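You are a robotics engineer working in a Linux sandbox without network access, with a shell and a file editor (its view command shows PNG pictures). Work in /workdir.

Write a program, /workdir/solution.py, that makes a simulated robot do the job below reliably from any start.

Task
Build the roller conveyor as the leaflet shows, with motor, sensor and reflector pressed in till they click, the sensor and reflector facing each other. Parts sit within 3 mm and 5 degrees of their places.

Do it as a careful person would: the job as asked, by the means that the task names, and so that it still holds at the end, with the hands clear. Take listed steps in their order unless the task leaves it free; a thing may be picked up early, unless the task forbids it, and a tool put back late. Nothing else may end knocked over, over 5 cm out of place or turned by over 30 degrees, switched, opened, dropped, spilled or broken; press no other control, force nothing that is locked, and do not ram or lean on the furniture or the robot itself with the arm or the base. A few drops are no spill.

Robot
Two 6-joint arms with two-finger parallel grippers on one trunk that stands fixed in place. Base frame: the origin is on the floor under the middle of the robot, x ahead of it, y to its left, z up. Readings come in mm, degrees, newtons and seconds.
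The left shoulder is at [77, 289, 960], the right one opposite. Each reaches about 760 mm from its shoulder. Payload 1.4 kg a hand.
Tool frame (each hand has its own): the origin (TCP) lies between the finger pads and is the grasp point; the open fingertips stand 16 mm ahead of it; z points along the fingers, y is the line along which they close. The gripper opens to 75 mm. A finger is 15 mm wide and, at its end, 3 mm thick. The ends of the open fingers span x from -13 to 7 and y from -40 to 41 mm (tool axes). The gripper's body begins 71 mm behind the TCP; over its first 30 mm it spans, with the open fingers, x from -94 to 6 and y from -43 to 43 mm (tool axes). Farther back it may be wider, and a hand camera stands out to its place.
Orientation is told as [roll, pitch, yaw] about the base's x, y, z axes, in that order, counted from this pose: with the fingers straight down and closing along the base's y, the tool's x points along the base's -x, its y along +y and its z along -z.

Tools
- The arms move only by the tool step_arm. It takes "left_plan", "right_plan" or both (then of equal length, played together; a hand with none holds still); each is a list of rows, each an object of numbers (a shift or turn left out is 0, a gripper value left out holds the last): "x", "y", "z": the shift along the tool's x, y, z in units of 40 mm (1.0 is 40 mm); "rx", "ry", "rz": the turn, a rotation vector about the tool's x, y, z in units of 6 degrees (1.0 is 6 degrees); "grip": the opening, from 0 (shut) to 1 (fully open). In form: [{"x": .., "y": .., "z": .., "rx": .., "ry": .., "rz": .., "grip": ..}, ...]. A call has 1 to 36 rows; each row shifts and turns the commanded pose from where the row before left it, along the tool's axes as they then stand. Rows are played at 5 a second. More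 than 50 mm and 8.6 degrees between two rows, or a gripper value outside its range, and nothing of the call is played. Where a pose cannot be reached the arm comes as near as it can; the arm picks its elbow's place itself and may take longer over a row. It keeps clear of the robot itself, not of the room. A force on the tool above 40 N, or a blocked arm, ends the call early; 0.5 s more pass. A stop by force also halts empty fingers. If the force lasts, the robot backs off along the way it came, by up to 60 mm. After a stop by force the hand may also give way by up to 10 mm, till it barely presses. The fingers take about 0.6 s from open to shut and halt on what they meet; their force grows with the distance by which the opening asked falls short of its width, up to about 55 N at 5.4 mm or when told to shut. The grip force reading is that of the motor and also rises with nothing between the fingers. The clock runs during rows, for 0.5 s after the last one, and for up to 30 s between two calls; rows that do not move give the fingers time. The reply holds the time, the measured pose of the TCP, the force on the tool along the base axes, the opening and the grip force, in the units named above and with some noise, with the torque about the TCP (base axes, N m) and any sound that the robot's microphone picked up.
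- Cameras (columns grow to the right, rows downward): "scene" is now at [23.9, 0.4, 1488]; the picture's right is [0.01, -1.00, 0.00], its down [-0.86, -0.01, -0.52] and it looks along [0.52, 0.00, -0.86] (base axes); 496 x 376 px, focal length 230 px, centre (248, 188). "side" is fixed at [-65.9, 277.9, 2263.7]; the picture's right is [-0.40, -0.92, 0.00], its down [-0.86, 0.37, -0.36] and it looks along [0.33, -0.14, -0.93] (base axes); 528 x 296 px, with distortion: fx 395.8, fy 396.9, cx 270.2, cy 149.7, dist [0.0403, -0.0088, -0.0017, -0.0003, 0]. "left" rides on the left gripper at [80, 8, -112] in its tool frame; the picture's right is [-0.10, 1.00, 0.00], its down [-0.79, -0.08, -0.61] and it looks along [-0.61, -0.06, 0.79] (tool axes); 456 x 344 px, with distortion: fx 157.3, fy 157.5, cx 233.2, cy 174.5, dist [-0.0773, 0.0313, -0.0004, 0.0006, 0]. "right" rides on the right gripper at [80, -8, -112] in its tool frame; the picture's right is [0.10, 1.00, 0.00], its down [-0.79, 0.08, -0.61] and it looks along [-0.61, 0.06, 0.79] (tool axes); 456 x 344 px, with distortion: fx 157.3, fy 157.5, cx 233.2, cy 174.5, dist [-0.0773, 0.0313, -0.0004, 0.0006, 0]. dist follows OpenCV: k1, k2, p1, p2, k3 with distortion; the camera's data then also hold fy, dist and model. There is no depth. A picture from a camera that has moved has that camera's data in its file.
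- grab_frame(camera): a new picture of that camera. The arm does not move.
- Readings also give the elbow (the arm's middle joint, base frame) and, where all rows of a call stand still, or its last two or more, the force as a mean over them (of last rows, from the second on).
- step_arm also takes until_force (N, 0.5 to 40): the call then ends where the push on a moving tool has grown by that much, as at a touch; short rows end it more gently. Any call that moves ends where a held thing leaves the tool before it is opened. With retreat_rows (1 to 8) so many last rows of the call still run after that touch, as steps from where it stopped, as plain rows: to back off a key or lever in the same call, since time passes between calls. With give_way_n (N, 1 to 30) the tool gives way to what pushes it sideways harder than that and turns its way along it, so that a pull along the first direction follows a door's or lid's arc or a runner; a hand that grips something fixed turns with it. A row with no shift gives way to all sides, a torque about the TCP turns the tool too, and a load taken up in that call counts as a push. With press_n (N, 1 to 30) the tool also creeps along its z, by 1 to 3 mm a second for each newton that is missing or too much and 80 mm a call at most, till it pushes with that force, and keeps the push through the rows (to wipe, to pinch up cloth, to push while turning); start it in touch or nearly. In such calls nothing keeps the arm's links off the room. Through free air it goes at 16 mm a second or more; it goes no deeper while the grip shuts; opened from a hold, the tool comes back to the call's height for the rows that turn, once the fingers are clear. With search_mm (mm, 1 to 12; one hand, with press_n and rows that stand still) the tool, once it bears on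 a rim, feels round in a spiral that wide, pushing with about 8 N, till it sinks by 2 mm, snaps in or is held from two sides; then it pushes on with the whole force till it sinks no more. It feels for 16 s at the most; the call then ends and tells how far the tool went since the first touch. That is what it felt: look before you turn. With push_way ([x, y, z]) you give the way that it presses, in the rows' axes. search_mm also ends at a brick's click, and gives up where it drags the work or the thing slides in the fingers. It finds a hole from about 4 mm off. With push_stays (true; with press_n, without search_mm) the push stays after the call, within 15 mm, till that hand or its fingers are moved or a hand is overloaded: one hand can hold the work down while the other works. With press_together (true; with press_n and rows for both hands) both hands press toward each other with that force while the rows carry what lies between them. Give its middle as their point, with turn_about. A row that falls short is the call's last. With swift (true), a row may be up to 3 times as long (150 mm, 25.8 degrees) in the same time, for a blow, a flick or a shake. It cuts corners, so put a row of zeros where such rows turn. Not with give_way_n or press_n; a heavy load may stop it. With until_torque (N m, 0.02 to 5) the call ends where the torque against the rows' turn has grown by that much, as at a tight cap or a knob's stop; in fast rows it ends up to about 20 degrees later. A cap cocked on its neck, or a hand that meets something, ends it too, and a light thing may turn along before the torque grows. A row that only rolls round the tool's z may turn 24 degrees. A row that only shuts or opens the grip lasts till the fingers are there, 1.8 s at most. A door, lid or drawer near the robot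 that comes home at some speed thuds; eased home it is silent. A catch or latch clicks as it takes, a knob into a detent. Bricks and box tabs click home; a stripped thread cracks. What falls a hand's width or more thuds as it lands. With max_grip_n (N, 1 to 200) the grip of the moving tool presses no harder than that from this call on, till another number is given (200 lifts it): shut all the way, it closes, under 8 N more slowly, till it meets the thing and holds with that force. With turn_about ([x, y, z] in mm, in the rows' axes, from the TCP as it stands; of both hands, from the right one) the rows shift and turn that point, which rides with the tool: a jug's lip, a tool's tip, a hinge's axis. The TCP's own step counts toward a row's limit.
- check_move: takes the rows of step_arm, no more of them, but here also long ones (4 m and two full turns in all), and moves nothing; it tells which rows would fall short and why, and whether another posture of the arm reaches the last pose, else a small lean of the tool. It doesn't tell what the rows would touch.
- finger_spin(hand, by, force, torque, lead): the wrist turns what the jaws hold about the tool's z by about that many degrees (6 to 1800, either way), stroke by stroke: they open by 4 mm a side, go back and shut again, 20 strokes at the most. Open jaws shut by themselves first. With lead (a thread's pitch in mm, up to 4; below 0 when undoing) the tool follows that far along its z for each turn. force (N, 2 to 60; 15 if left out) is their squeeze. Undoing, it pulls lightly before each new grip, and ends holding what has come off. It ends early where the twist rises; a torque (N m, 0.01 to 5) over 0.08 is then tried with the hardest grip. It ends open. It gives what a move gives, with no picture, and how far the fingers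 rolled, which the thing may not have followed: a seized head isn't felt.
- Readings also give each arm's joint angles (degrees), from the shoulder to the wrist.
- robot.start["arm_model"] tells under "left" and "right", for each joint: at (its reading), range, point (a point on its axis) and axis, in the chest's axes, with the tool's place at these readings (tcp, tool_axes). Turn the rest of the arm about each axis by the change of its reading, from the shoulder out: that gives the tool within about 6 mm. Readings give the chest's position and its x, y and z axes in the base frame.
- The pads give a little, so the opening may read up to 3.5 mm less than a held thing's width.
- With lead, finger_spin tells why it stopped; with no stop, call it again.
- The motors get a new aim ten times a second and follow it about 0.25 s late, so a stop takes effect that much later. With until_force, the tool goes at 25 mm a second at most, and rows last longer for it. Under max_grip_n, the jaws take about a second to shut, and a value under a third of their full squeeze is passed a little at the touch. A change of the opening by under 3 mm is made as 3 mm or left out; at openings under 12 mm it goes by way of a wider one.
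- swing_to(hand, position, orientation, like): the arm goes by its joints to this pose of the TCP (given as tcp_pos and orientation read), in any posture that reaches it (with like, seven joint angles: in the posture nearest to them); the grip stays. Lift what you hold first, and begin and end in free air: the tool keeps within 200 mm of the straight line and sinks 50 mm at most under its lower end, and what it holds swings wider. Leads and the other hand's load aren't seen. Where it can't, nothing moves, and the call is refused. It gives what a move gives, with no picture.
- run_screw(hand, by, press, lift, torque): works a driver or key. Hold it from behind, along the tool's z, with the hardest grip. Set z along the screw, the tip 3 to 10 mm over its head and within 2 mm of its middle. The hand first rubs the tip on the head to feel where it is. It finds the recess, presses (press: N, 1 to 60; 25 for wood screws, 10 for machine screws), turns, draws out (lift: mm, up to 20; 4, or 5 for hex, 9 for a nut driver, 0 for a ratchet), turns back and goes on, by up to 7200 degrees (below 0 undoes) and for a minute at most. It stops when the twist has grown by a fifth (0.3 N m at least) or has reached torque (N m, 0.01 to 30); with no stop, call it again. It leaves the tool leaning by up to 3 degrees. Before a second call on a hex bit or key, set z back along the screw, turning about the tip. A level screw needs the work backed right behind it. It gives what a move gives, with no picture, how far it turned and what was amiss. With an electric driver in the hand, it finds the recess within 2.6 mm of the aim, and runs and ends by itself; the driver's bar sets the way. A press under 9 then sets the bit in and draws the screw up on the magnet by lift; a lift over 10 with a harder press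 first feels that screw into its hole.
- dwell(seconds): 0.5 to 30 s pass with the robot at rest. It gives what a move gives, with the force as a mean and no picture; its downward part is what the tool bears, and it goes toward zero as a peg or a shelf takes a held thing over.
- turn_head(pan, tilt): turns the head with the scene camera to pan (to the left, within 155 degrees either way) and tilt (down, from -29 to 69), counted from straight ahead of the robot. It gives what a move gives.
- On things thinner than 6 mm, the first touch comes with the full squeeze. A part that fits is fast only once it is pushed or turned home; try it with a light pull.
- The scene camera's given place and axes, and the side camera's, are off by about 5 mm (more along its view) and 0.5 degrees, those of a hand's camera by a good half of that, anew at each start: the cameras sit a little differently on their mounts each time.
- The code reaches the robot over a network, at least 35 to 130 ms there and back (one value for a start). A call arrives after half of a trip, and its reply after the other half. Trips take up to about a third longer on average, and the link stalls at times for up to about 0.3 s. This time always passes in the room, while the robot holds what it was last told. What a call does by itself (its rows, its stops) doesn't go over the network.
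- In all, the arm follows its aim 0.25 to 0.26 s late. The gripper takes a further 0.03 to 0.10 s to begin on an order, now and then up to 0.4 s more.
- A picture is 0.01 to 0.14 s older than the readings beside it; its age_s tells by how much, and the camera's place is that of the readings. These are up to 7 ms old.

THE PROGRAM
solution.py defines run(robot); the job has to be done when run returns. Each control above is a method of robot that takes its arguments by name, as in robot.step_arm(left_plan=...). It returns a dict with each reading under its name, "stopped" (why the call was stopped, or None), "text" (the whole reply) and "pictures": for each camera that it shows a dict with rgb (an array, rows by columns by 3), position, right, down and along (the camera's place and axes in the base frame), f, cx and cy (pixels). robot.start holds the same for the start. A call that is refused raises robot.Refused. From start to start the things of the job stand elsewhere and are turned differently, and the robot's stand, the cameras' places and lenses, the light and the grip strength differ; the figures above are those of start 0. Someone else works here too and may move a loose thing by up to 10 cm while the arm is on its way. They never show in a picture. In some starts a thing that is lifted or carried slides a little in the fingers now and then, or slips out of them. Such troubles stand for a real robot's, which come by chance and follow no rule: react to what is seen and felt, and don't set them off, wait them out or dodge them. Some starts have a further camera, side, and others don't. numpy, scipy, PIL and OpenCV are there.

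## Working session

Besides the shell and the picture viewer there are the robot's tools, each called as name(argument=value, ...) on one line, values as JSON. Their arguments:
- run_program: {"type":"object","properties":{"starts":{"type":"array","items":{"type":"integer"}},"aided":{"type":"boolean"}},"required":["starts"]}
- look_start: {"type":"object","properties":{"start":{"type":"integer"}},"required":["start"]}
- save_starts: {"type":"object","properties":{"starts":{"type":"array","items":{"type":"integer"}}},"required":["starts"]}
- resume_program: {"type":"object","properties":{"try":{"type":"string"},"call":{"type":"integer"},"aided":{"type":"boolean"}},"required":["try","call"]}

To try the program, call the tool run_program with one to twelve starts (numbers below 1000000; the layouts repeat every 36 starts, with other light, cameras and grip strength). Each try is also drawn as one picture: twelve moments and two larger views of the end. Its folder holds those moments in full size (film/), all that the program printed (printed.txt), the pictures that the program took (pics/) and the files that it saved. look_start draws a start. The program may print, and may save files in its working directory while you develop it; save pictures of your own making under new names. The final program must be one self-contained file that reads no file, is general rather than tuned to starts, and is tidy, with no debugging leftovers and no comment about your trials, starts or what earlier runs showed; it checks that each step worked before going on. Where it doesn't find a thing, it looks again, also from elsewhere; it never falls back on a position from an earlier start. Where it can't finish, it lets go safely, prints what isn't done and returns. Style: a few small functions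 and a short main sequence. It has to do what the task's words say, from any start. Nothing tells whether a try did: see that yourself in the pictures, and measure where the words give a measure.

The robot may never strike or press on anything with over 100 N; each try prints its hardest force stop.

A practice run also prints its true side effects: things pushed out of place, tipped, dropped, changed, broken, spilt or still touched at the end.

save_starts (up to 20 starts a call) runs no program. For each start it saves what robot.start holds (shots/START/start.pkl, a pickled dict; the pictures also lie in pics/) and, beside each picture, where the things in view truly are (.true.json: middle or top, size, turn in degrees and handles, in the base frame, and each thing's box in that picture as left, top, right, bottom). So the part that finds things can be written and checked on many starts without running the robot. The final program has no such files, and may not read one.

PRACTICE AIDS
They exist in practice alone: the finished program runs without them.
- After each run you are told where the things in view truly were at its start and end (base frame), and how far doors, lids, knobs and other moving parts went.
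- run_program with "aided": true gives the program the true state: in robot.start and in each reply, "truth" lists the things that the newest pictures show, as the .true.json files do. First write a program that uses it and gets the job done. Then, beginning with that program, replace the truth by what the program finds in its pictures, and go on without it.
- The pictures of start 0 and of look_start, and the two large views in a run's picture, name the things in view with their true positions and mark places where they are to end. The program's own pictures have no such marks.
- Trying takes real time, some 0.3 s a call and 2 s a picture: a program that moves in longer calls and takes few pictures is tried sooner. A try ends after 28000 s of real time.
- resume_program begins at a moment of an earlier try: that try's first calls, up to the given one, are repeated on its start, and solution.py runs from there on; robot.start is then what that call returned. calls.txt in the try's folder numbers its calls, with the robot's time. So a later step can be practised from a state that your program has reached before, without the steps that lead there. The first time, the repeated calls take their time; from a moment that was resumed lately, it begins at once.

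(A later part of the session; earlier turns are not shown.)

```bash
cd /workdir; ls; wc -l src/*.py dev/*.py
```

```text
dev
pics
runs
shots
solution.py
src
start0
view
    68 src/p1_base.py
   163 src/p2_arm.py
   246 src/p3_shapes.py
   148 src/p4_plan.py
   134 src/p5_vision.py
   255 src/p6_hand.py
   182 src/p7_find.py
   134 src/p8_cell.py
   335 src/p9_work.py
    14 dev/aid.py
    26 dev/ba.py
     4 dev/build.py
    14 dev/c1.py
    23 dev/c2.py
    18 dev/c3.py
    12 dev/c4.py
     9 dev/c5.py
    23 dev/c6.py
    18 dev/c7.py
    30 dev/c8.py
    15 dev/c9.py
     9 dev/close.py
  1669 dev/core.py
    24 dev/d1.py
    16 dev/d2.py
    17 dev/d3.py
    16 dev/d4.py
     9 dev/d5.py
    16 dev/d6.py
     9 dev/d7.py
    21 dev/d8.py
    28 dev/data.py
    15 dev/draw.py
    13 dev/e1.py
    20 dev/e2.py
    13 dev/f1.py
    42 dev/f2.py
  1635 dev/final.py
    71 dev/harness.py
    35 dev/kin.py
    21 dev/lay.py
    20 dev/m0.py
    42 dev/m1.py
     6 dev/m2.py
     6 dev/m3.py
    31 dev/m4.py
    24 dev/m5.py
    13 dev/m6.py
    14 dev/n1.py
     9 dev/n2.py
    40 dev/pl1.py
    13 dev/plot.py
     8 dev/rec.py
    29 dev/run_survey.py
    13 dev/s1.py
    11 dev/s2.py
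    11 dev/s3.py
    21 dev/s4.py
    14 dev/s5.py
    14 dev/s6.py
    11 dev/s7.py
    16 dev/sheet.py
    28 dev/t1.py
    24 dev/t2.py
    39 dev/t3.py
    23 dev/t4.py
    33 dev/t5.py
     8 dev/up.py
     6 dev/v1.py
     7 dev/v2.py
    11 dev/v3.py
    15 dev/v4.py
   145 dev/vis.py
    10 dev/z.py
  6285 total
```

```bash
cd /workdir; cat src/p1_base.py src/p2_arm.py src/p3_shapes.py
```

```text
"""Build the roller conveyor of the leaflet with two arms and their hand cameras."""
import contextlib
import copy
import itertools
import re
from collections import namedtuple

import cv2
import numpy as np
from numpy.linalg import inv, norm

cv2.setNumThreads(1)

TABLE = 740.0
DOWN = np.diag([-1.0, 1.0, -1.0, 1.0])     # tool axes with the fingers straight down


class Trouble(Exception):
    """A step did not work."""


# ---------------------------------------------------------------- poses (4 x 4, mm and degrees)

def shift(x=0.0, y=0.0, z=0.0):
    x, y, z = np.broadcast_arrays(x, y, z)
    T = np.tile(np.eye(4), x.shape + (1, 1))
    T[..., :3, 3] = np.stack([x, y, z], -1)
    return T


def turn(axis, degrees):
    a = np.radians(degrees)
    i, j = ('xyz'.index(axis) + 1) % 3, ('xyz'.index(axis) + 2) % 3
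    T = np.tile(np.eye(4), np.shape(a) + (1, 1))
    T[..., i, i] = T[..., j, j] = np.cos(a)
    T[..., j, i], T[..., i, j] = np.sin(a), -np.sin(a)
    return T


def flat(x, y, z, yaw):
    return shift(x, y, z) @ turn('z', yaw)


def twist(v):
    """The pose of a small motion: shift in mm, rotation vector in radians."""
    T = shift(*v[:3])
    T[:3, :3] = cv2.Rodrigues(np.array(v[3:], float))[0]
    return T


def untwist(T):
    return np.r_[T[:3, 3], cv2.Rodrigues(np.ascontiguousarray(T[:3, :3]))[0].ravel()]


def apply(T, points):
    return points @ np.swapaxes(T[..., :3, :3], -1, -2) + T[..., None, :3, 3]


def yaw_of(T):
    return np.degrees(np.arctan2(T[..., 1, 0], T[..., 0, 0]))


def gap(A, B):
    """How far apart two poses are, in mm and in degrees."""
    d = untwist(inv(A) @ B)
    return norm(d[:3]), np.degrees(norm(d[3:]))


# ---------------------------------------------------------------- the arms

class Chain:
    """Kinematics of one arm. Joints count alike for both arms, from the upright reference posture."""

    REFERENCE = np.array([0, 0, 90, 90, 90, 0.0])
    USED = [0, 1, 3, 4, 5, 6]

    def __init__(self, start, side):
        model = start['arm_model'][side]
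        points, axes = (np.array(model[k], float)[self.USED] for k in ('point', 'axis'))
        points += start['chest position']
        tcp = np.add(model['tcp'], start['chest position'])
        for i, angle in enumerate(self.REFERENCE - np.array(model['at'])[self.USED]):
            R = cv2.Rodrigues(axes[i] * np.radians(angle))[0]
            tcp = R @ (tcp - points[i]) + points[i]
            points[i + 1:] = (points[i + 1:] - points[i]) @ R.T + points[i]
            axes[i + 1:] = axes[i + 1:] @ R.T
        self.sign = np.sign(axes.sum(1))
        self.base = np.r_[points[0, :2], points[1, 2]]
        self.place = shift(*self.base)
        wrist = np.r_[points[3, :2], points[4, 2]]
        self.links = np.diff([self.base, points[1], points[2], points[3], wrist, tcp], axis=0) * [1, 0, 1]
        self.low, self.high = np.sort(self.joints(np.array(model['range']).T), axis=0)

    def joints(self, reading):
        return (np.array(reading)[..., self.USED] - self.REFERENCE) * self.sign

    def frames(self, q):
        """The frames of the six joints and of the tool."""
        q = np.asarray(q, float)
        T, out = self.place, []
        for i, (axis, link) in enumerate(zip('zyyyxz', [np.zeros(3), *self.links[:4], np.zeros(3)])):
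            T = T @ shift(*link) @ turn(axis, q[..., i])
            out.append(T)
        return np.stack(out + [T @ shift(*self.links[4]) @ DOWN], -3)

    def pose(self, q):
        return self.frames(q)[..., 6, :, :]

    def solve(self, T):
        """Joint angles for tool poses, NaN where the arm is too short."""
        W = inv(self.place) @ T @ DOWN @ shift(*-self.links[4])
        x, y, z = np.moveaxis(W[..., :3, 3], -1, 0)
        heading = np.arctan2(y, x)
        M = turn('z', -np.degrees(heading)) @ W
        pitch = np.arctan2(M[..., 0, 2], M[..., 2, 2])
        r = np.hypot(x, y) - self.links[0, 0] - self.links[3, 2] * np.sin(pitch)
        z = z - self.links[3, 2] * np.cos(pitch)
        a, b = norm(self.links[1]), norm(self.links[2])
        with np.errstate(invalid='ignore'):
            bend = np.arccos((r * r + z * z - a * a - b * b) / (2 * a * b))
        shoulder = np.arctan2(r, z) - np.arctan2(b * np.sin(bend), a + b * np.cos(bend))
        elbow = bend - np.arctan2(self.links[2, 0], self.links[2, 2])
        return np.degrees(np.stack([heading, shoulder, elbow, pitch - shoulder - elbow,
                                    -np.arcsin(np.clip(M[..., 1, 2], -1, 1)),
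                                    np.arctan2(M[..., 1, 0], M[..., 1, 1])], -1))

    def levers(self, q, point):
        """Rows of [motion of the point in mm, axis] for a radian of each joint."""
        F = self.frames(q)[..., :6, :, :]
        axes = np.stack([F[..., i, :3, k] for i, k in enumerate([2, 1, 1, 1, 0, 2])], -2)
        return np.concatenate([np.cross(axes, np.asarray(point)[..., None, :] - F[..., :3, 3]), axes], -1)


STIFFNESS = np.array([80, 80, 80, 10, 10, 10]) * 1000.0      # N mm per radian


def paced(path, top=8.0):
    """Joint vectors along a path, one a row, that gather speed and lose it gently."""
    path = np.array(path)
    way = np.r_[0, np.cumsum(np.abs(np.diff(path, axis=0) * [1, 1, 1, 1.3, 1.3, 0.9]).max(1) + 1e-9)]
    steps = [0.5]
    while 2 * sum(steps) < way[-1]:
        steps.append(min(steps[-1] + 1.3, top))
    marks = np.cumsum(steps + steps[::-1] if way[-1] > 0.6 else [1])
    return list(np.array([np.interp(marks * way[-1] / marks[-1], way, joint) for joint in path.T]).T)


class Drive:
    """Moves one arm's joints, as they are read. Friction makes each joint trail its aim by a band."""

    def __init__(self, robot, side):
        self.robot, self.side = robot, side
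        self.model = Chain(robot.start, side)
        self.read(robot.start)
        self.aim = self.q
        self.bias = np.zeros(6)      # the middle of the band, from the reading
        self.clicked = False

    def read(self, reply):
        roll, pitch, yaw = reply[self.side + '_orientation']
        T = shift(*reply[self.side + '_tcp_pos']) @ turn('z', yaw) @ turn('y', pitch) @ turn('x', roll) @ DOWN
        rough, fine = self.model.joints(reply[self.side + '_joint angles']), self.model.solve(T)
        self.q = fine if np.abs(fine - rough).max() < 0.3 else rough
        self.width = reply[self.side + '_grip_width']

    @property
    def band(self):
        reach = norm(self.model.frames(self.q)[3, :2, 3] - self.model.base[:2])
        return np.array([0.3, np.interp(reach, (270, 450), (0.95, 1.3)), 0.7, 0.62, 0.58, 0.5])

    def grip(self, opening):
        self.play([self.aim] * 2, opening)

    def relax(self):
        """Stop pushing."""
        self.play(np.linspace(self.aim, self.q + self.bias, 3)[1:])

    def bend(self, force, point):
        """How far the joints' springs bend when a point that rides with the tool pushes with this force."""
        return np.degrees(self.model.levers(self.q, apply(self.model.pose(self.q), point[None])[0])[:, :3] @ force / STIFFNESS)

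    def push(self, bend):
        """Press on what the tool touches, by aiming each joint beyond its place."""
        aim = self.q + self.bias + bend + np.clip(3 * bend, -self.band, self.band)
        self.play(np.linspace(self.aim, aim, 6)[[1, 2, 3, 4, 5, 5]])

    def swing(self, q):
        """Go to these joints through free air; afterwards the aim is known exactly."""
        T = self.model.pose(q) @ DOWN
        angles = np.degrees([np.arctan2(T[2, 1], T[2, 2]), -np.arcsin(T[2, 0]), np.arctan2(T[1, 0], T[0, 0])])
        self.read(self.robot.swing_to(hand=self.side, position=T[:3, 3].tolist(), orientation=angles.tolist()))
        self.aim, self.bias = q, np.zeros(6)

    def play(self, aims, opening=None):
        """Send the aim through these joint vectors, one row each or more where a step is too long."""
        rows, last = [], self.aim
        for aim in np.clip(aims, self.model.low + 1, self.model.high - 1):
            poses = self.model.pose(np.linspace(last, aim, 9))
            mm, degrees = 8 * np.max([gap(A, B) for A, B in zip(poses, poses[1:])], 0)
            count = int(max(mm / 45, degrees / 8, np.abs(aim - last).max() / 9)) + 1
            rows += list(np.linspace(last, aim, count + 1)[1:])
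            last = aim
        for first in range(0, len(rows), 36):
            part = np.array([self.aim] + rows[first:first + 36])
            poses = self.model.pose(part)
            steps = [untwist(T) / np.repeat([40, np.radians(6)], 3) for T in inv(poses[:-1]) @ poses[1:]]
            plan = [dict(zip(('x', 'y', 'z', 'rx', 'ry', 'rz'), s.tolist())) for s in steps]
            if opening is not None:
                plan[0]['grip'] = float(opening) / 75
            reply = self.robot.step_arm(**{self.side + '_plan': plan})
            self.read(reply)
            self.aim = part[-1]
            self.clicked |= bool(re.search('heard:.*(snap|click)', reply['text']))
            trace(self, part, reply)  #dbg
            if reply['stopped'] or 'out of reach' in reply['text']:
                self.aim, self.bias = self.q, np.zeros(6)
                raise Trouble(f'the {self.side} arm was held up')

    def follow(self, path, opening=None, bend=None):
        """Lead the joints along a path, each aim ahead of its joint by the band. In free air, learn where that lies."""
        band, before, last, aims = self.band, self.q, self.q, []
        lead = np.clip(self.aim - self.bias - self.q, -0.5 * band, 0.5 * band)
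        for q in path:
            goes = np.abs(q - last) > [0.03, 0.04, 0.04, 0.06, 0.06, 0.08]
            lead, last = np.where(goes, np.sign(q - last) * band, lead), np.where(goes, q, last)
            aims.append(last + lead + self.bias + (0 if bend is None else bend))
        self.play(aims + aims[-1:], opening)
        if bend is None:
            ahead = self.aim - self.q
            went = ((self.q - before) * lead > 0) & (np.abs(self.q - before) > 0.1) & (np.abs(lead) >= band)
            self.bias = np.clip(self.bias + 0.4 * went * (ahead - lead - self.bias), ahead - 1.4 * band, ahead + 1.4 * band)
# ---------------------------------------------------------------- shapes of the things

class Solid:
    """A convex polygon drawn out along an axis."""

    def __init__(self, colour, polygon, low, high, axis=2, smooth=False):
        polygon = np.array(polygon, np.float32)
        polygon = polygon if cv2.contourArea(polygon, True) > 0 else polygon[::-1]
        e = np.eye(3)[axis]
        ring = polygon @ np.eye(3)[[(axis + 1) % 3, (axis + 2) % 3]]
        A, B = ring + low * e, ring + high * e
        N = np.cross(np.roll(ring, -1, 0) - ring, e)
        N /= norm(N, axis=1)[:, None]
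        self.colour, self.corners, self.axis = colour, np.r_[A, B], e
        self.planes = np.r_[np.c_[N, (N * A).sum(1)], [np.r_[e, high], np.r_[-e, -low]]]
        self.edges = []      # two ends, the normals of the two faces, whether it shows only as an outline
        for i in range(len(N)):
            self.edges += [(A[i - 1], A[i], N[i - 1], -e, False), (B[i - 1], B[i], N[i - 1], e, False),
                           (A[i], B[i], N[i - 1], N[i], smooth)]

    def holds(self, points, slack=0.0):
        return (points @ self.planes[:, :3].T - self.planes[:, 3]).max(1) < slack

    def patches(self, step):
        """Rows of [point, normal, area] spread over the faces."""
        for plane in self.planes:
            n = plane[:3]
            u = np.roll(self.axis, 1) if abs(n @ self.axis) > 0.5 else self.axis
            axes = np.array([u, np.cross(n, u)])
            face = self.corners[np.abs(self.corners @ n - plane[3]) < 1e-3] @ axes.T
            size = np.ptp(face, axis=0)
            counts = np.ceil(size / step).astype(int)
            cells = (np.array(list(np.ndindex(*counts))) + 0.5) * size / counts + face.min(0)
            for point in cells @ axes + n * plane[3]:
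                if self.holds(point[None], 1e-3)[0]:
                    yield np.r_[point, n, (size / counts).prod()]


def box(colour, x, y, z):
    """Each extent is a pair of bounds or a half width."""
    (x0, x1), (y0, y1) = [(-v, v) if np.isscalar(v) else v for v in (x, y)]
    return Solid(colour, [(x0, y0), (x1, y0), (x1, y1), (x0, y1)], *z)


def circle(a, b, radius, count):
    t = np.arange(count) * 2 * np.pi / count
    return np.c_[np.cos(t), np.sin(t)] * radius * (1 + (np.pi / count) ** 2 / 4) + (a, b)


def rod(colour, a, b, radius, low, high, axis=2, count=8):
    return Solid(colour, circle(a, b, radius, count), low, high, axis, smooth=True)


def socket(colour, x, y, outer, wall, z):
    (x0, x1), (y0, y1) = (x - outer[0], x + outer[0]), (y - outer[1], y + outer[1])
    return ([box(colour, (x0, x1), span, z) for span in ((y0, y0 + wall), (y1 - wall, y1))]
            + [box(colour, span, (y0 + wall, y1 - wall), z) for span in ((x0, x0 + wall), (x1 - wall, x1))])


def mark(points, normal=(0, 0, 1), closed=True):
    """Lines drawn on a face."""
    points, normal = np.array(points, float), np.array(normal, float)
    return [(points[i - 1], points[i], normal, normal, False) for i in range(0 if closed else 1, len(points))]


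def hole(x, y, z, radius):
    return mark(np.c_[circle(x, y, radius, 10), np.full(10, z)])


class Shape:
    """Points along the edges and on the faces of some solids, to be compared with pictures."""

    def __init__(self, solids, marks=(), step=5.0):
        self.solids = solids
        self.corners = np.concatenate([s.corners for s in solids])
        self.middle = (self.corners.min(0) + self.corners.max(0)) / 2
        self.radius = norm(self.corners - self.middle, axis=1).max()
        rows = []
        for a, b, n1, n2, smooth in [e for s in solids for e in s.edges] + list(marks):
            length = norm(b - a)
            count = max(1, round(length / step))
            rows += [np.r_[a + (b - a) * (k + 0.5) / count, (b - a) / length, n1, n2, smooth, length / count]
                     for k in range(count)]
        rows = np.array(rows)
        P, t, n1, n2 = (rows[:, i:i + 3] for i in (0, 3, 6, 9))
        bend = (n1 * n2).sum(1)[:, None]
        across = [(m * bend - n) / np.sqrt(np.maximum(1 - bend ** 2, 1e-9)) for m, n in ((n1, n2), (n2, n1))]
        first, second = self.holds(P + 0.05 * (n1 + across[0])), self.holds(P + 0.05 * (n2 + across[1]))
        ahead = self.holds(P + 0.05 * (n1 + n2))
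        keep = (~first & ~second & ~ahead) | ((first ^ second) & ahead & (rows[:, 12] == 0))
        self.points, self.tangents, self.normals = P[keep], t[keep], np.stack([n1, n2])[:, keep]
        self.smooth, self.lengths, self.drawn = rows[keep, 12] > 0, rows[keep, 13], bend[keep, 0] > 0.999
        faces = [(row, s.colour) for s in solids for row in s.patches(2 * step)]
        faces = [(row, colour) for row, colour in faces if not self.holds(row[None, :3] + 0.05 * row[3:6])[0]]
        self.patches, self.colours = np.array([f[0] for f in faces]), np.array([f[1] for f in faces])

    def holds(self, points):
        return np.any([s.holds(points) for s in self.solids], 0)

    def hides(self, eye, points, grow=-0.08):
        """Which points the solids hide from the eye, all in the shape's frame."""
        hidden = np.zeros(len(points), bool)
        for solid in self.solids:
            N, d = solid.planes[:, :3], solid.planes[:, 3:] + grow
            here, there = N @ points.T - d, (N @ eye)[:, None] - d
            t = here / (here - there + 1e-12)
            enter = np.where(here > 0, np.where(there > 0, 2, t), 0).max(0)
            hidden |= enter < np.where((here <= 0) & (there > 0), t, 1).min(0)
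        return hidden


def bed_shape():
    solids = [box('slate', 140, 105, (-7.5, 0))]
    solids += [rod('steel', x, y, 2.5, 0, 12.6) for x in (-80, 80) for y in (-61, 61)]
    solids += socket('red', 40, 88, (10.5, 10.5), 3, (0, 12.2)) + socket('blue', 40, -88, (10.5, 10.5), 3, (0, 12.2))
    return Shape(solids + socket('steel', -80, 0, (17.6, 23.7), 2.4, (0, 4.6)))


def frame_shape():
    cuts = [(-106, 2.4)] + [(x, 3.4) for x in SLOTS] + [(106, 2.4)]
    ends = [-120] + [x + s * w for x, w in cuts for s in (-1, 1)] + [120]
    teeth = [Solid('steel', [(42.7, a), (55.6, a), (58.8, a + 2), (58.8, b - 2), (55.6, b), (42.7, b)], -3, 3, axis=1)
             for a, b in zip(ends[::2], ends[1::2])]
    pins = [rod('steel', x, 0, 2.5, 58.8, 69.7) for x in (-60, 60)]
    return Shape([box('steel', 120, 3, (0, 42.7)), box('steel', 120, (3, 26), (0, 5))] + teeth + pins,
                 hole(-80, 15, 5, 3.6) + hole(80, 15, 5, 3.6))


def roller_shape(colour):
    return Shape([rod(colour, 0, 0, 11, -40.5, 40.5, axis=0, count=16)]
                 + [rod('steel', 0, 0, 2.5, *span, axis=0) for span in ((-52, -40.5), (40.5, 52))], step=4)


def motor_shape():
    return Shape([box('black', 20, 14, (0, 30)), box('steel', 11, 14.1, (8.6, 30.1)),
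                  rod('orange', 0, 21, 13, 25, 37, axis=0, count=16)], step=3)


def post_shape(head, marks=()):
    return Shape([box('steel', 7, 7, (0, 10)), box('steel', 12, 12, (10, 14)), box('steel', 7, 7, (14, 74))] + head,
                 marks, step=3)


def leaflet_shape():
    face = np.array([(0, 0), (265, 135), (264, 137), (-1, 2)])
    return Shape([Solid('paper', face, -210, 210, axis=1)], step=12)


def grasps(width, points, pitches, spins=(0, 180), facing=np.eye(4)):
    """Tool poses on a part, with the pads' middle at these (x, z), each with its width and its cost."""
    return [(facing @ shift(x, 0, z) @ turn('z', spin) @ turn('y', pitch) @ DOWN @ shift(z=-PAD), width,
             extra + (min(abs(pitch), 45) / 30) ** 2)
            for x, z, extra in points for spin in spins for pitch in pitches]


def give(leans, skews=(0,), lean_cost=1.0):
    """Leans and skews of the hand which a part follows as the fingers shut, cheapest first, with their cost."""
    return sorted([(lean, skew, lean_cost * (lean / 12) ** 2 + (skew / 12) ** 2 + bool(lean or skew))
                   for lean in leans for skew in skews], key=lambda option: option[2])


def tipped(degrees, half_width):
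    """A part's pose on one of its long bottom edges, from which it falls flat, and the cost of that."""
    edge = shift(y=-np.sign(degrees) * half_width)
    return edge @ turn('x', degrees) @ inv(edge), (degrees / 15) ** 2


class Kind:
    """What all things of one sort share. Parts lie along their x; posts face along it."""

    def __init__(self, name, shape, bulk, grips=(), slack=give([0]), rests=(np.eye(4),), tips=(), half_turn=False):
        self.name, self.shape, self.slack, self.rests, self.half_turn = name, shape, slack, rests, half_turn
        self.tips = [(np.eye(4), 0), *tips]
        self.twins = [turn('z', 180)] * (not half_turn)      # turns after which it looks much the same
        self.bulk = np.array(bulk, float)        # rounded boxes: middle, half size, radius
        self.balls = np.c_[shape.points[::4], np.zeros(len(shape.points[::4]))]
        self.grips, self.widths, self.costs = [np.array(v) for v in zip(*grips)] or [None] * 3


PAD = 8.0                                        # the pads' middle lies this far ahead of the TCP
SLOTS = [-80, -40, 0, 40, 80]
PITCHES = [-50, -42, -34, -26, -18, -9, 0, 12, 24, 34]
ALL_ROUND = range(-180, 180, 9)
LEANS, SKEWS = [0, -10, 10, -20, 20, -30, 30], [0, -15, 15, -30, 30]
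POST_PITCHES = [-66, -58] + PITCHES + [44]
POST_BULK = [(0, 0, 37, 7, 7, 37, 0), (0, 0, 12, 12, 12, 2, 0)]

BED = Kind('bed', bed_shape(), [(0, 0, -5, 140, 105, 5, 0), (40, 88, 6, 10.5, 10.5, 6, 0),
                                (40, -88, 6, 10.5, 10.5, 6, 0), (-80, 0, 2, 17.6, 23.7, 2.6, 0)]
           + [(x, y, 6, 0, 0, 6, 2.5) for x in (-80, 80) for y in (-61, 61)], rests=[shift(z=11.3)])
LEAFLET = Kind('leaflet', leaflet_shape(), [(100 + z / 4, 0, z + 13, 100 - z / 4, 212, 14, 0) for z in range(0, 260, 27)])
MOUNT = Kind('mount', Shape([box('black', 160, 430, (0, 70))], step=60), [(0, 0, 35, 165, 430, 38, 0)])
CRADLE = Kind('cradle', Shape([box('wood', 115, 35, (0, 9))], step=7), [(0, 0, 6, 115, 35, 6, 0)], half_turn=True)
STAND = Kind('stand', Shape([box('wood', 60, 25, (0, 8))]), [(0, 0, 4, 60, 25, 4, 0), (0, 0, 9, 44, 12, 9, 0)],
             half_turn=True)
FRAME = Kind('side frame', frame_shape(),
             [(0, 0, 29.5, 120, 3, 29.5, 0), (0, 14.5, 2.5, 120, 11.5, 2.5, 0)]
             + [(x, 0, 63, 0, 0, 4.5, 2.5) for x in (-60, 60)],
             grasps(6, [(x, 40, (x / 40) ** 2) for x in (0, -20, 20, -55, 55, -95, 95)], PITCHES), give(LEANS, SKEWS))
RAIL = Kind('guide rail', Shape([box('yellow', 95, 7, (0, 16))], hole(-60, 0, 16, 3) + hole(60, 0, 16, 3)),
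            [(0, 0, 8, 95, 7, 8, 0)],
            grasps(14, [(x, 11, (x / 30) ** 2) for x in (0, -30, 30, -70, 70)], PITCHES),
            give(LEANS[:5], SKEWS), half_turn=True)
ROLLER, DRIVE_ROLLER = (
    Kind(name, roller_shape(colour), [(0, 0, 0, 34, 0, 0, 11), (0, 0, 0, 50, 0, 0, 2.5)],
         grasps(22, [(x, z, (x / 15) ** 2 + (z / 2) ** 2) for x in (0, -25, 25) for z in (0, 3)], PITCHES),
         give(LEANS, SKEWS + [-45, 45], 0.5), [shift(z=11)], [tipped(a, 0) for a in (-20, 20)], True)
    for name, colour in (('steel roller', 'steel'), ('drive roller', 'green')))
STOP = Kind('end stop', Shape([box('red', 56, 1.8, (14, 59.8)), box('red', 41.4, 7, (0, 14)),
                               box('black', 30, 5.5, (42, 60))], step=4),
            [(0, 0, 37, 56, 2, 23, 0), (0, 0, 7, 41.5, 7, 7, 0), (0, 0, 51, 30, 5.5, 9, 0)],
            grasps(11, [(x, 50, (x / 15) ** 2) for x in (0, -18, 18)], PITCHES), give(LEANS, SKEWS), half_turn=True)
MOTOR = Kind('motor', motor_shape(), [(0, 0, 15, 20, 14, 15, 0), (31, 0, 21, 3, 8, 8, 4)],
             grasps(28, [(0, 20, 0)], PITCHES)
             + grasps(57, [(0, 0, 1)], ALL_ROUND, facing=flat(8.5, 0, 19, 90))
             + [g for s in (-90, 90) for g in grasps(30, [(0, 3, 0)], PITCHES, facing=shift(z=15) @ turn('x', s))],
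             give(LEANS[:5], SKEWS + [-45, 45]), [np.eye(4)] + [shift(z=14) @ turn('x', s) for s in (-90, 90)],
             [tipped(a, 14) for a in (-25, -12, 12, 25)])
MOTOR.twins = [shift(z=15) @ turn('x', a) @ shift(z=-15) for a in (90, 180, 270)]
LEAFLET.twins = []
ARROW = [(-9.3, -2.9), (-9.3, 2.9), (0.5, 2.9), (0.5, 7.7), (11.4, 0), (0.5, -7.7), (0.5, -2.9)]
SENSOR = Kind('sensor', post_shape([box('blue', 13, 10, (74, 104))], mark([(x, y, 104) for x, y in ARROW])),
              POST_BULK + [(1, 0, 89, 14, 10, 15, 0)],
              grasps(20, [(0, 88, 0)], POST_PITCHES) + grasps(14, [(0, 55, 1)], POST_PITCHES[:4], (0, 90, 180, 270))
              + grasps(27, [(0.5, 92, 1)], POST_PITCHES, (90, 270)), give([0, -6, 6]))
REFLECTOR = Kind('reflector', post_shape([box('black', 5, 14, (74, 104)), box('red', (5, 7), 13, (75, 103))]),
                 POST_BULK + [(1, 0, 89, 6, 14, 15, 0)],
                 grasps(28, [(0, 88, 0.5)], POST_PITCHES) + grasps(14, [(0, 55, 1)], POST_PITCHES[:4], (0, 90, 180, 270))
                 + grasps(12, [(1, 88, 0)], POST_PITCHES, (90, 270)), give([0, -6, 6]))


class Thing:
    def __init__(self, kind, pose):
        self.kind, self.pose = kind, pose
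        self.fitted = False

    @property
    def middle(self):
        return apply(self.pose, self.kind.shape.middle[None])[0]

    def spots(self, count=12):
        """Some points spread over the thing."""
        points = self.kind.shape.points
        return apply(self.pose, points[np.linspace(0, len(points) - 1, count).astype(int)])
```

```bash
cd /workdir; cat src/p4_plan.py src/p5_vision.py
```

```text
# ---------------------------------------------------------------- where a hand can go

FINGER = [(14.5, -7, 3), (8, -12, 4.3), (0, -16, 5.7), (-11, -24, 7.7), (-23, -35, 12.5), (-36, -49, 18), (-48, -72, 23)]
SWEPT = 6.0                                      # room, in mm, that the bulky parts of an arm keep


def finger_balls(opening):
    """Balls [x, y, z, radius] that fill the fingers; FINGER holds their z, back edge and thickness."""
    balls = np.array([(x, side, z, thick / 2) for z, back, thick in FINGER for side in (-1, 1)
                      for x in np.linspace(back + thick / 2, 5.5 - thick / 2, int((5 - back) / max(thick, 7)) + 2)])
    balls = np.tile(balls, np.shape(opening) + (1, 1))
    balls[..., 1] *= np.expand_dims(opening, -1) / 2 + balls[..., 3]
    return balls


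BODY_BALLS = np.array([(x, y, z, 13) for x in range(-84, 0, 20) for y in (-32, -11, 11, 32) for z in (-68, -92)]
                      + [(80, 0, -112, 20), (55, 0, -120, 14), (30, 0, -120, 14), (-44, 0, -130, 45)], float)


def moved(T, balls):
    centres = apply(T, balls[..., :3])
    return np.concatenate([centres, np.broadcast_to(balls[..., 3:], centres.shape[:-1] + (1,))], -1)


def arm_balls(chain, q, opening):
    """Balls that fill the arm from the elbow to the fingertips."""
    F = chain.frames(q)
    links = [moved(F[..., 2, :, :], np.array([(x, 0, 60.0, 45) for x in range(60, 250, 45)])),
             moved(F[..., 4, :, :], np.array([(0, 0, 0.0, 42), (45, 0, 0, 38)])), moved(F[..., 6, :, :], BODY_BALLS)]
    links = np.concatenate(links, -2) + [0, 0, 0, SWEPT]
    return np.concatenate([links, moved(F[..., 6, :, :], finger_balls(opening))], -2)


def clearance(balls, things, floor=TABLE):
    """The least gap from each set of balls to the table and these things, if it is under 60 mm."""
    P, r = balls[..., :3].reshape(-1, 3), balls[..., 3].ravel()
    gaps = np.minimum(P[:, 2] - floor - r, 60)
    for thing in things:
        local, bulk = apply(inv(thing.pose), P), thing.kind.bulk
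        reach = (np.abs(bulk[:, :3]) + bulk[:, 3:6] + bulk[:, 6:]).max(0)
        near = np.flatnonzero((np.abs(local) - reach).max(1) - r < gaps)
        for box in bulk:
            d = np.abs(local[near] - box[:3]) - box[3:6]
            gaps[near] = np.minimum(gaps[near], norm(np.maximum(d, 0), axis=1) + np.minimum(d.max(1), 0) - box[6] - r[near])
    return gaps.reshape(balls.shape[:-1]).min(-1)


def screened(eyes, points, things):
    """The share of these points that the things' bulk hides from each eye."""
    hidden = np.zeros((len(eyes), len(points)), bool)
    for thing in things:
        a, b = apply(inv(thing.pose), eyes)[:, None], apply(inv(thing.pose), points)
        for box in thing.kind.bulk:
            t = np.array([(box[:3] + side * (box[3:6] + 0.8 * box[6]) - a) / (b - a + 1e-9) for side in (-1, 1)])
            hidden |= np.maximum(t.min(0).max(-1), 0) < np.minimum(t.max(0).min(-1), 0.98)
    return hidden.mean(1)


def strain(chain, q):
    """Grows as joints come near their limits or the arm gets straight; infinite beyond."""
    low = np.maximum(chain.low + 5, [-100, -35, -66, -180, -70, -180])
    room = np.minimum(q - low, np.minimum(chain.high - 5, [100, 100, 80, 0, 70, 180]) - q)
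    cost = (np.maximum(1 - room / 18, 0) ** 2).sum(-1) * 4 + (q[..., 5] / 120) ** 2 / 2
    return np.where((room > 0).all(-1), cost, np.inf)


def effort(chain, poses, openings, things, safety=0.8):
    """The cost of having the tool at these poses: strain, and nearness to things."""
    q = chain.solve(poses).reshape(-1, 6)
    openings = np.broadcast_to(openings, poses.shape[:-2]).ravel()
    cost = strain(chain, q)
    reached = np.flatnonzero(np.isfinite(cost))
    for some in np.split(reached, range(500, len(reached), 500)):
        gaps = clearance(arm_balls(chain, q[some], openings[some]), things)
        cost[some] += np.where(gaps > safety, 3 * np.maximum(1 - (gaps - safety) / 4.2, 0) ** 2, np.inf)
    return cost.reshape(poses.shape[:-2])


# ---------------------------------------------------------------- which grasp takes a part to its place

REGRASP = 6.0                                    # the cost of setting a part down again

Take = namedtuple('Take', 'cost arm grasp tool opening')


def opened(width, margin):
    return np.minimum(width + 2 * margin, 75)


def best_take(chains, part, after, things):
    """The cheapest way to grasp the part, given what each arm and grasp will cost afterwards."""
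    kind, best = part.kind, Take(np.inf, 0, 0, None, None)
    exact = part.pose @ kind.grips
    pads = exact @ shift(z=PAD)
    about = flat(*pads[:, :3, 3].T, np.degrees(np.arctan2(pads[:, 0, 1], -pads[:, 1, 1])))
    hidden = 8 * screened((exact @ shift(80, 0, -112))[:, :3, 3], part.spots(), things)
    for lean, skew, extra in kind.slack:
        tools = about @ turn('z', skew) @ turn('x', lean) @ inv(about) @ exact
        for (arm, chain), (margin, penalty) in itertools.product(enumerate(chains), ((10, 0), (5, 1))):
            cost = after[arm] + kind.costs + hidden + extra + penalty
            worth = np.flatnonzero(cost < best.cost)
            wide = opened(kind.widths[worth], margin + abs(skew) / 3 + abs(lean) / 5)
            cost = cost[worth] + effort(chain, tools[worth], wide, things + [part])
            if (cost < best.cost).any():
                i = cost.argmin()
                best = Take(cost[i], arm, worth[i], tools[worth[i]], wide[i])
    return best


def put_costs(chains, kind, places, things):
    """The cost of letting go at each of these poses of the part, by place, arm and grasp."""
    return np.stack([effort(chain, places[:, None] @ kind.grips, opened(kind.widths, 4), things) for chain in chains], 1)


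def free_places(part, things, count=6):
    """Poses in which the part could be set down, spread over the free table."""
    x, y = (v.ravel() for v in np.mgrid[250:521:15, -480:481:15])
    gaps = clearance(np.stack([x, y, 0 * x + TABLE + 10, 0 * x + 80], -1)[:, None], things, 0)
    spots = []
    for _ in range(count):
        best = gaps.argmax()
        spots.append((x[best], y[best]))
        gaps = np.where(np.hypot(x - x[best], y - y[best]) < 120, -np.inf, gaps)
    rests = [r for r in part.kind.rests if r[2, 2] > 0.9 or abs(r[2, 1] - part.pose[2, 1]) < 0.3]
    places = np.array([flat(*spot, TABLE, yaw) @ rest for spot in spots for rest in rests for yaw in range(0, 360, 30)])
    return places[clearance(moved(places, part.kind.balls), things, 0) > 15]


def detours(chains, part, seated, things):
    """Poses for letting go of the part over the table, and the cost of going on from each in one or two moves."""
    kind, spots = part.kind, free_places(part, things)
    again = put_costs(chains, kind, spots, things) + kind.costs + REGRASP
    onward = (again + seated).min((1, 2))
    places = np.concatenate([spots @ tip for tip, _ in kind.tips])
    extra = np.repeat([cost for _, cost in kind.tips], len(spots))
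    puts = put_costs(chains, kind, places, things) + extra[:, None, None]
    twice = (again + (puts + np.tile(onward, len(kind.tips))[:, None, None]).min(0)).min((1, 2))
    onward = np.tile(np.minimum(onward, twice), len(kind.tips))
    return places, onward + extra, (puts + onward[:, None, None]).min(0)


def plan_take(chains, part, seats, things):
    """The grasp to begin with: one that also suits a seat, or else one that leads there by way of the table."""
    seated = put_costs(chains, part.kind, seats, things).min(0)
    take = best_take(chains, part, seated, things)
    if take.cost > REGRASP + 3:
        take = best_take(chains, part, np.minimum(seated, detours(chains, part, seated, things)[2]), things)
    return take
# ---------------------------------------------------------------- fitting shapes to the edges in pictures

def camera_pose(picture):
    u, _, v = np.linalg.svd(np.array([picture[k] for k in ('right', 'down', 'along')]).T)
    T = shift(*picture['position'])
    T[:3, :3] = u @ v
    return T


class View:
    """A picture with its camera, and a mask of the pixels that show the room."""

    def __init__(self, picture):
        self.rgb, self.pose = picture['rgb'], camera_pose(picture)
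        self.f = np.array([picture['f'], picture.get('fy', picture['f'])])
        self.centre = np.array([picture['cx'], picture['cy']]) - 0.5
        self.dist = np.array(picture.get('dist', np.zeros(5)), float)
        self.light = cv2.GaussianBlur(255 * (self.rgb.astype(np.float32) / 255) ** 2, (0, 0), 0.6)
        rows, columns = np.indices(self.rgb.shape[:2])
        self.mask = np.uint8(norm((np.dstack([columns, rows]) - self.centre) / self.f, axis=2) < 1.25)
        self.mask[:3] = self.mask[-3:] = self.mask[:, :3] = self.mask[:, -3:] = 0

    def pixels(self, points, pose=None):
        x, y, z = np.moveaxis(apply(inv(self.pose if pose is None else pose), points), -1, 0)
        x, y = np.clip(np.array([x, y]) / np.maximum(z, 1e-3), -9, 9)
        r = np.minimum(x * x + y * y, 4)
        k1, k2, p1, p2, k3 = self.dist
        g = 1 + r * (k1 + r * (k2 + r * k3))
        return np.stack([x * g + 2 * p1 * x * y + p2 * (r + 2 * x * x),
                         y * g + p1 * (r + 2 * y * y) + 2 * p2 * x * y], -1) * self.f + self.centre

    def outline(self, points, mask, value=0, grow=2):
        """Paint the outline of a convex body into a mask."""
        hull = cv2.convexHull(self.pixels(points).round().astype(np.int32))
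        cv2.fillConvexPoly(mask, hull, value)
        cv2.polylines(mask, [hull], True, value, 2 * grow + 1)

    def cover(self, balls):
        """Mask out what lies behind these balls."""
        star = np.array(list(itertools.product((-1, 0, 1), repeat=3)))
        star = star / np.maximum(norm(star, axis=1), 1)[:, None]
        for ball in balls[apply(inv(self.pose), balls[:, :3])[:, 2] > balls[:, 3] + 10]:
            self.outline(ball[:3] + (ball[3] + 2) * star, self.mask, grow=1)


def sample(image, pixels, how=cv2.INTER_LINEAR):
    grid = np.atleast_3d(pixels.T).T if pixels.ndim == 2 else pixels
    values = cv2.remap(image, np.ascontiguousarray(grid, np.float32), None, how) if pixels.size else image[:1, :0]
    return values[0] if pixels.ndim == 2 else values


def unhidden(view, points, things):
    """Which of these points the camera can see past the hand and the things."""
    seen = sample(view.mask, view.pixels(points), cv2.INTER_NEAREST) > 0
    for thing in things:
        shape, back = thing.kind.shape, inv(thing.pose)
        eye, local = (back @ view.pose)[:3, 3], apply(back, points)
        rays = (local - eye) / norm(local - eye, axis=1)[:, None]
        near = np.flatnonzero(seen & (norm(np.cross(rays, shape.middle - eye), axis=1) < shape.radius))
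        if len(near):
            seen[near] = ~shape.hides(eye, local[near])
    return seen


Edges = namedtuple('Edges', 'points tangents lengths sizes')


def visible_edges(view, group, others=()):
    """The edge points of a group of things that show in a view. Creases count less than outlines."""
    rows = []
    for thing in group:
        shape = thing.kind.shape
        a, b = (((inv(thing.pose) @ view.pose)[:3, 3] - shape.points) * shape.normals).sum(-1)
        shown = np.where(shape.smooth, a * b < 0, (a > 0) | (b > 0))
        rows.append(np.c_[apply(thing.pose, shape.points), shape.tangents @ thing.pose[:3, :3].T, shape.lengths,
                          np.where((a * b < 0) | shape.drawn, 1, 0.3)][shown])
    rows = np.concatenate(rows)
    rows = rows[unhidden(view, rows[:, :3], [*group, *others])]
    return Edges(rows[:, :3], rows[:, 3:6], rows[:, 6], rows[:, 7])


def nearest_edge(view, pixels, normals, blur):
    """How far along each normal the likeliest edge lies, and how far to trust it."""
    steps = np.arange(-int(2.5 * blur + 2), int(2.5 * blur + 2) + 0.1, 0.5)
    lines, aside = pixels[:, None] + steps[:, None] * normals[:, None], normals[:, None, ::-1] * [-1.2, 1.2]
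    light = sum(sample(view.light, lines + k * aside) for k in (-1, 0, 1)) / 3
    slope = norm(light[:, 2:] - light[:, :-2], axis=2) / 1.73
    a, b, c = slope[:, :-2], slope[:, 1:-1], slope[:, 2:]
    peak = (b > a) & (b >= c)
    offsets = steps[2:-2] + 0.25 * peak * (c - a) / np.maximum(2 * b - a - c, 1e-6)
    contrast = b / (2 * light[:, 2:-2].mean(2) + 12.5)
    trust = peak * contrast ** 2 / (contrast ** 2 + 0.035 ** 2) * np.exp(-0.5 * (offsets / blur) ** 2)
    rank = trust * np.sqrt(contrast)
    best = np.arange(len(rank)), rank.argmax(1)
    return offsets[best], trust[best] * rank[best] / (rank.sum(1) + 1e-9)


Match = namedtuple('Match', 'slopes offsets weights size')


def match(view, edges, motion, frame, blur):
    """Compare edge points, moved by a motion, with the picture. Slopes are pixels per twist of the moved frame."""
    if not len(edges.points):
        return Match(np.zeros((0, 6)), np.zeros(0), np.zeros(0), 0.0)
    local, frame = apply(inv(frame), edges.points), motion @ frame
    pixels = view.pixels(apply(frame, local + 0.1 * np.eye(4)[:, None, 1:]))
    pixels, slopes = pixels[0], np.moveaxis(pixels[1:] - pixels[0], 0, -1) * 10
    along = (slopes @ (edges.tangents @ (inv(motion) @ frame)[:3, :3])[..., None])[..., 0]
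    scale = norm(along, axis=1) + 1e-9
    normals = along[:, ::-1] * [1, -1] / scale[:, None]
    offsets, trust = nearest_edge(view, pixels, normals, blur)
    across, sizes = (normals[:, None] @ slopes)[:, 0], edges.sizes * np.minimum(scale * edges.lengths / 3, 1.5)
    return Match(np.c_[across, np.cross(local, across)], offsets, trust * sizes, sizes.sum())


Fit = namedtuple('Fit', 'motion quality size information')
COARSE, FINE = (5, 5, 3.5, 3.5, 2.5, 2, 1.4, 1, 1), (2, 1.4, 1.4, 1, 1, 1)


def fit(views, group, frame, leeway, blurs=FINE, others=(), edges=None):
    """The motion that lays a group of things onto their edges in the views.

    The leeway tells how far, in mm and degrees along the axes of the frame, the group is likely to be off."""
    prior, state = np.diag(1 / (np.array(leeway) * np.repeat([1, np.pi / 180], 3)) ** 2), np.eye(4)
    edges = edges or [visible_edges(view, group, others) for view in views]
    for blur in blurs:
        matches = [match(view, e, frame @ state @ inv(frame), frame, blur) for view, e in zip(views, edges)]
        slopes, offsets, weights = (np.concatenate(column) for column in list(zip(*matches))[:3])
        pull = slopes.T * weights / blur ** 2
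        state = state @ twist(np.linalg.solve(pull @ slopes + prior, pull @ offsets - prior @ untwist(state)))
    size = sum(m.size for m in matches)
    return Fit(frame @ state @ inv(frame), weights.sum() / (size + 1e-9), size, pull @ slopes)
```

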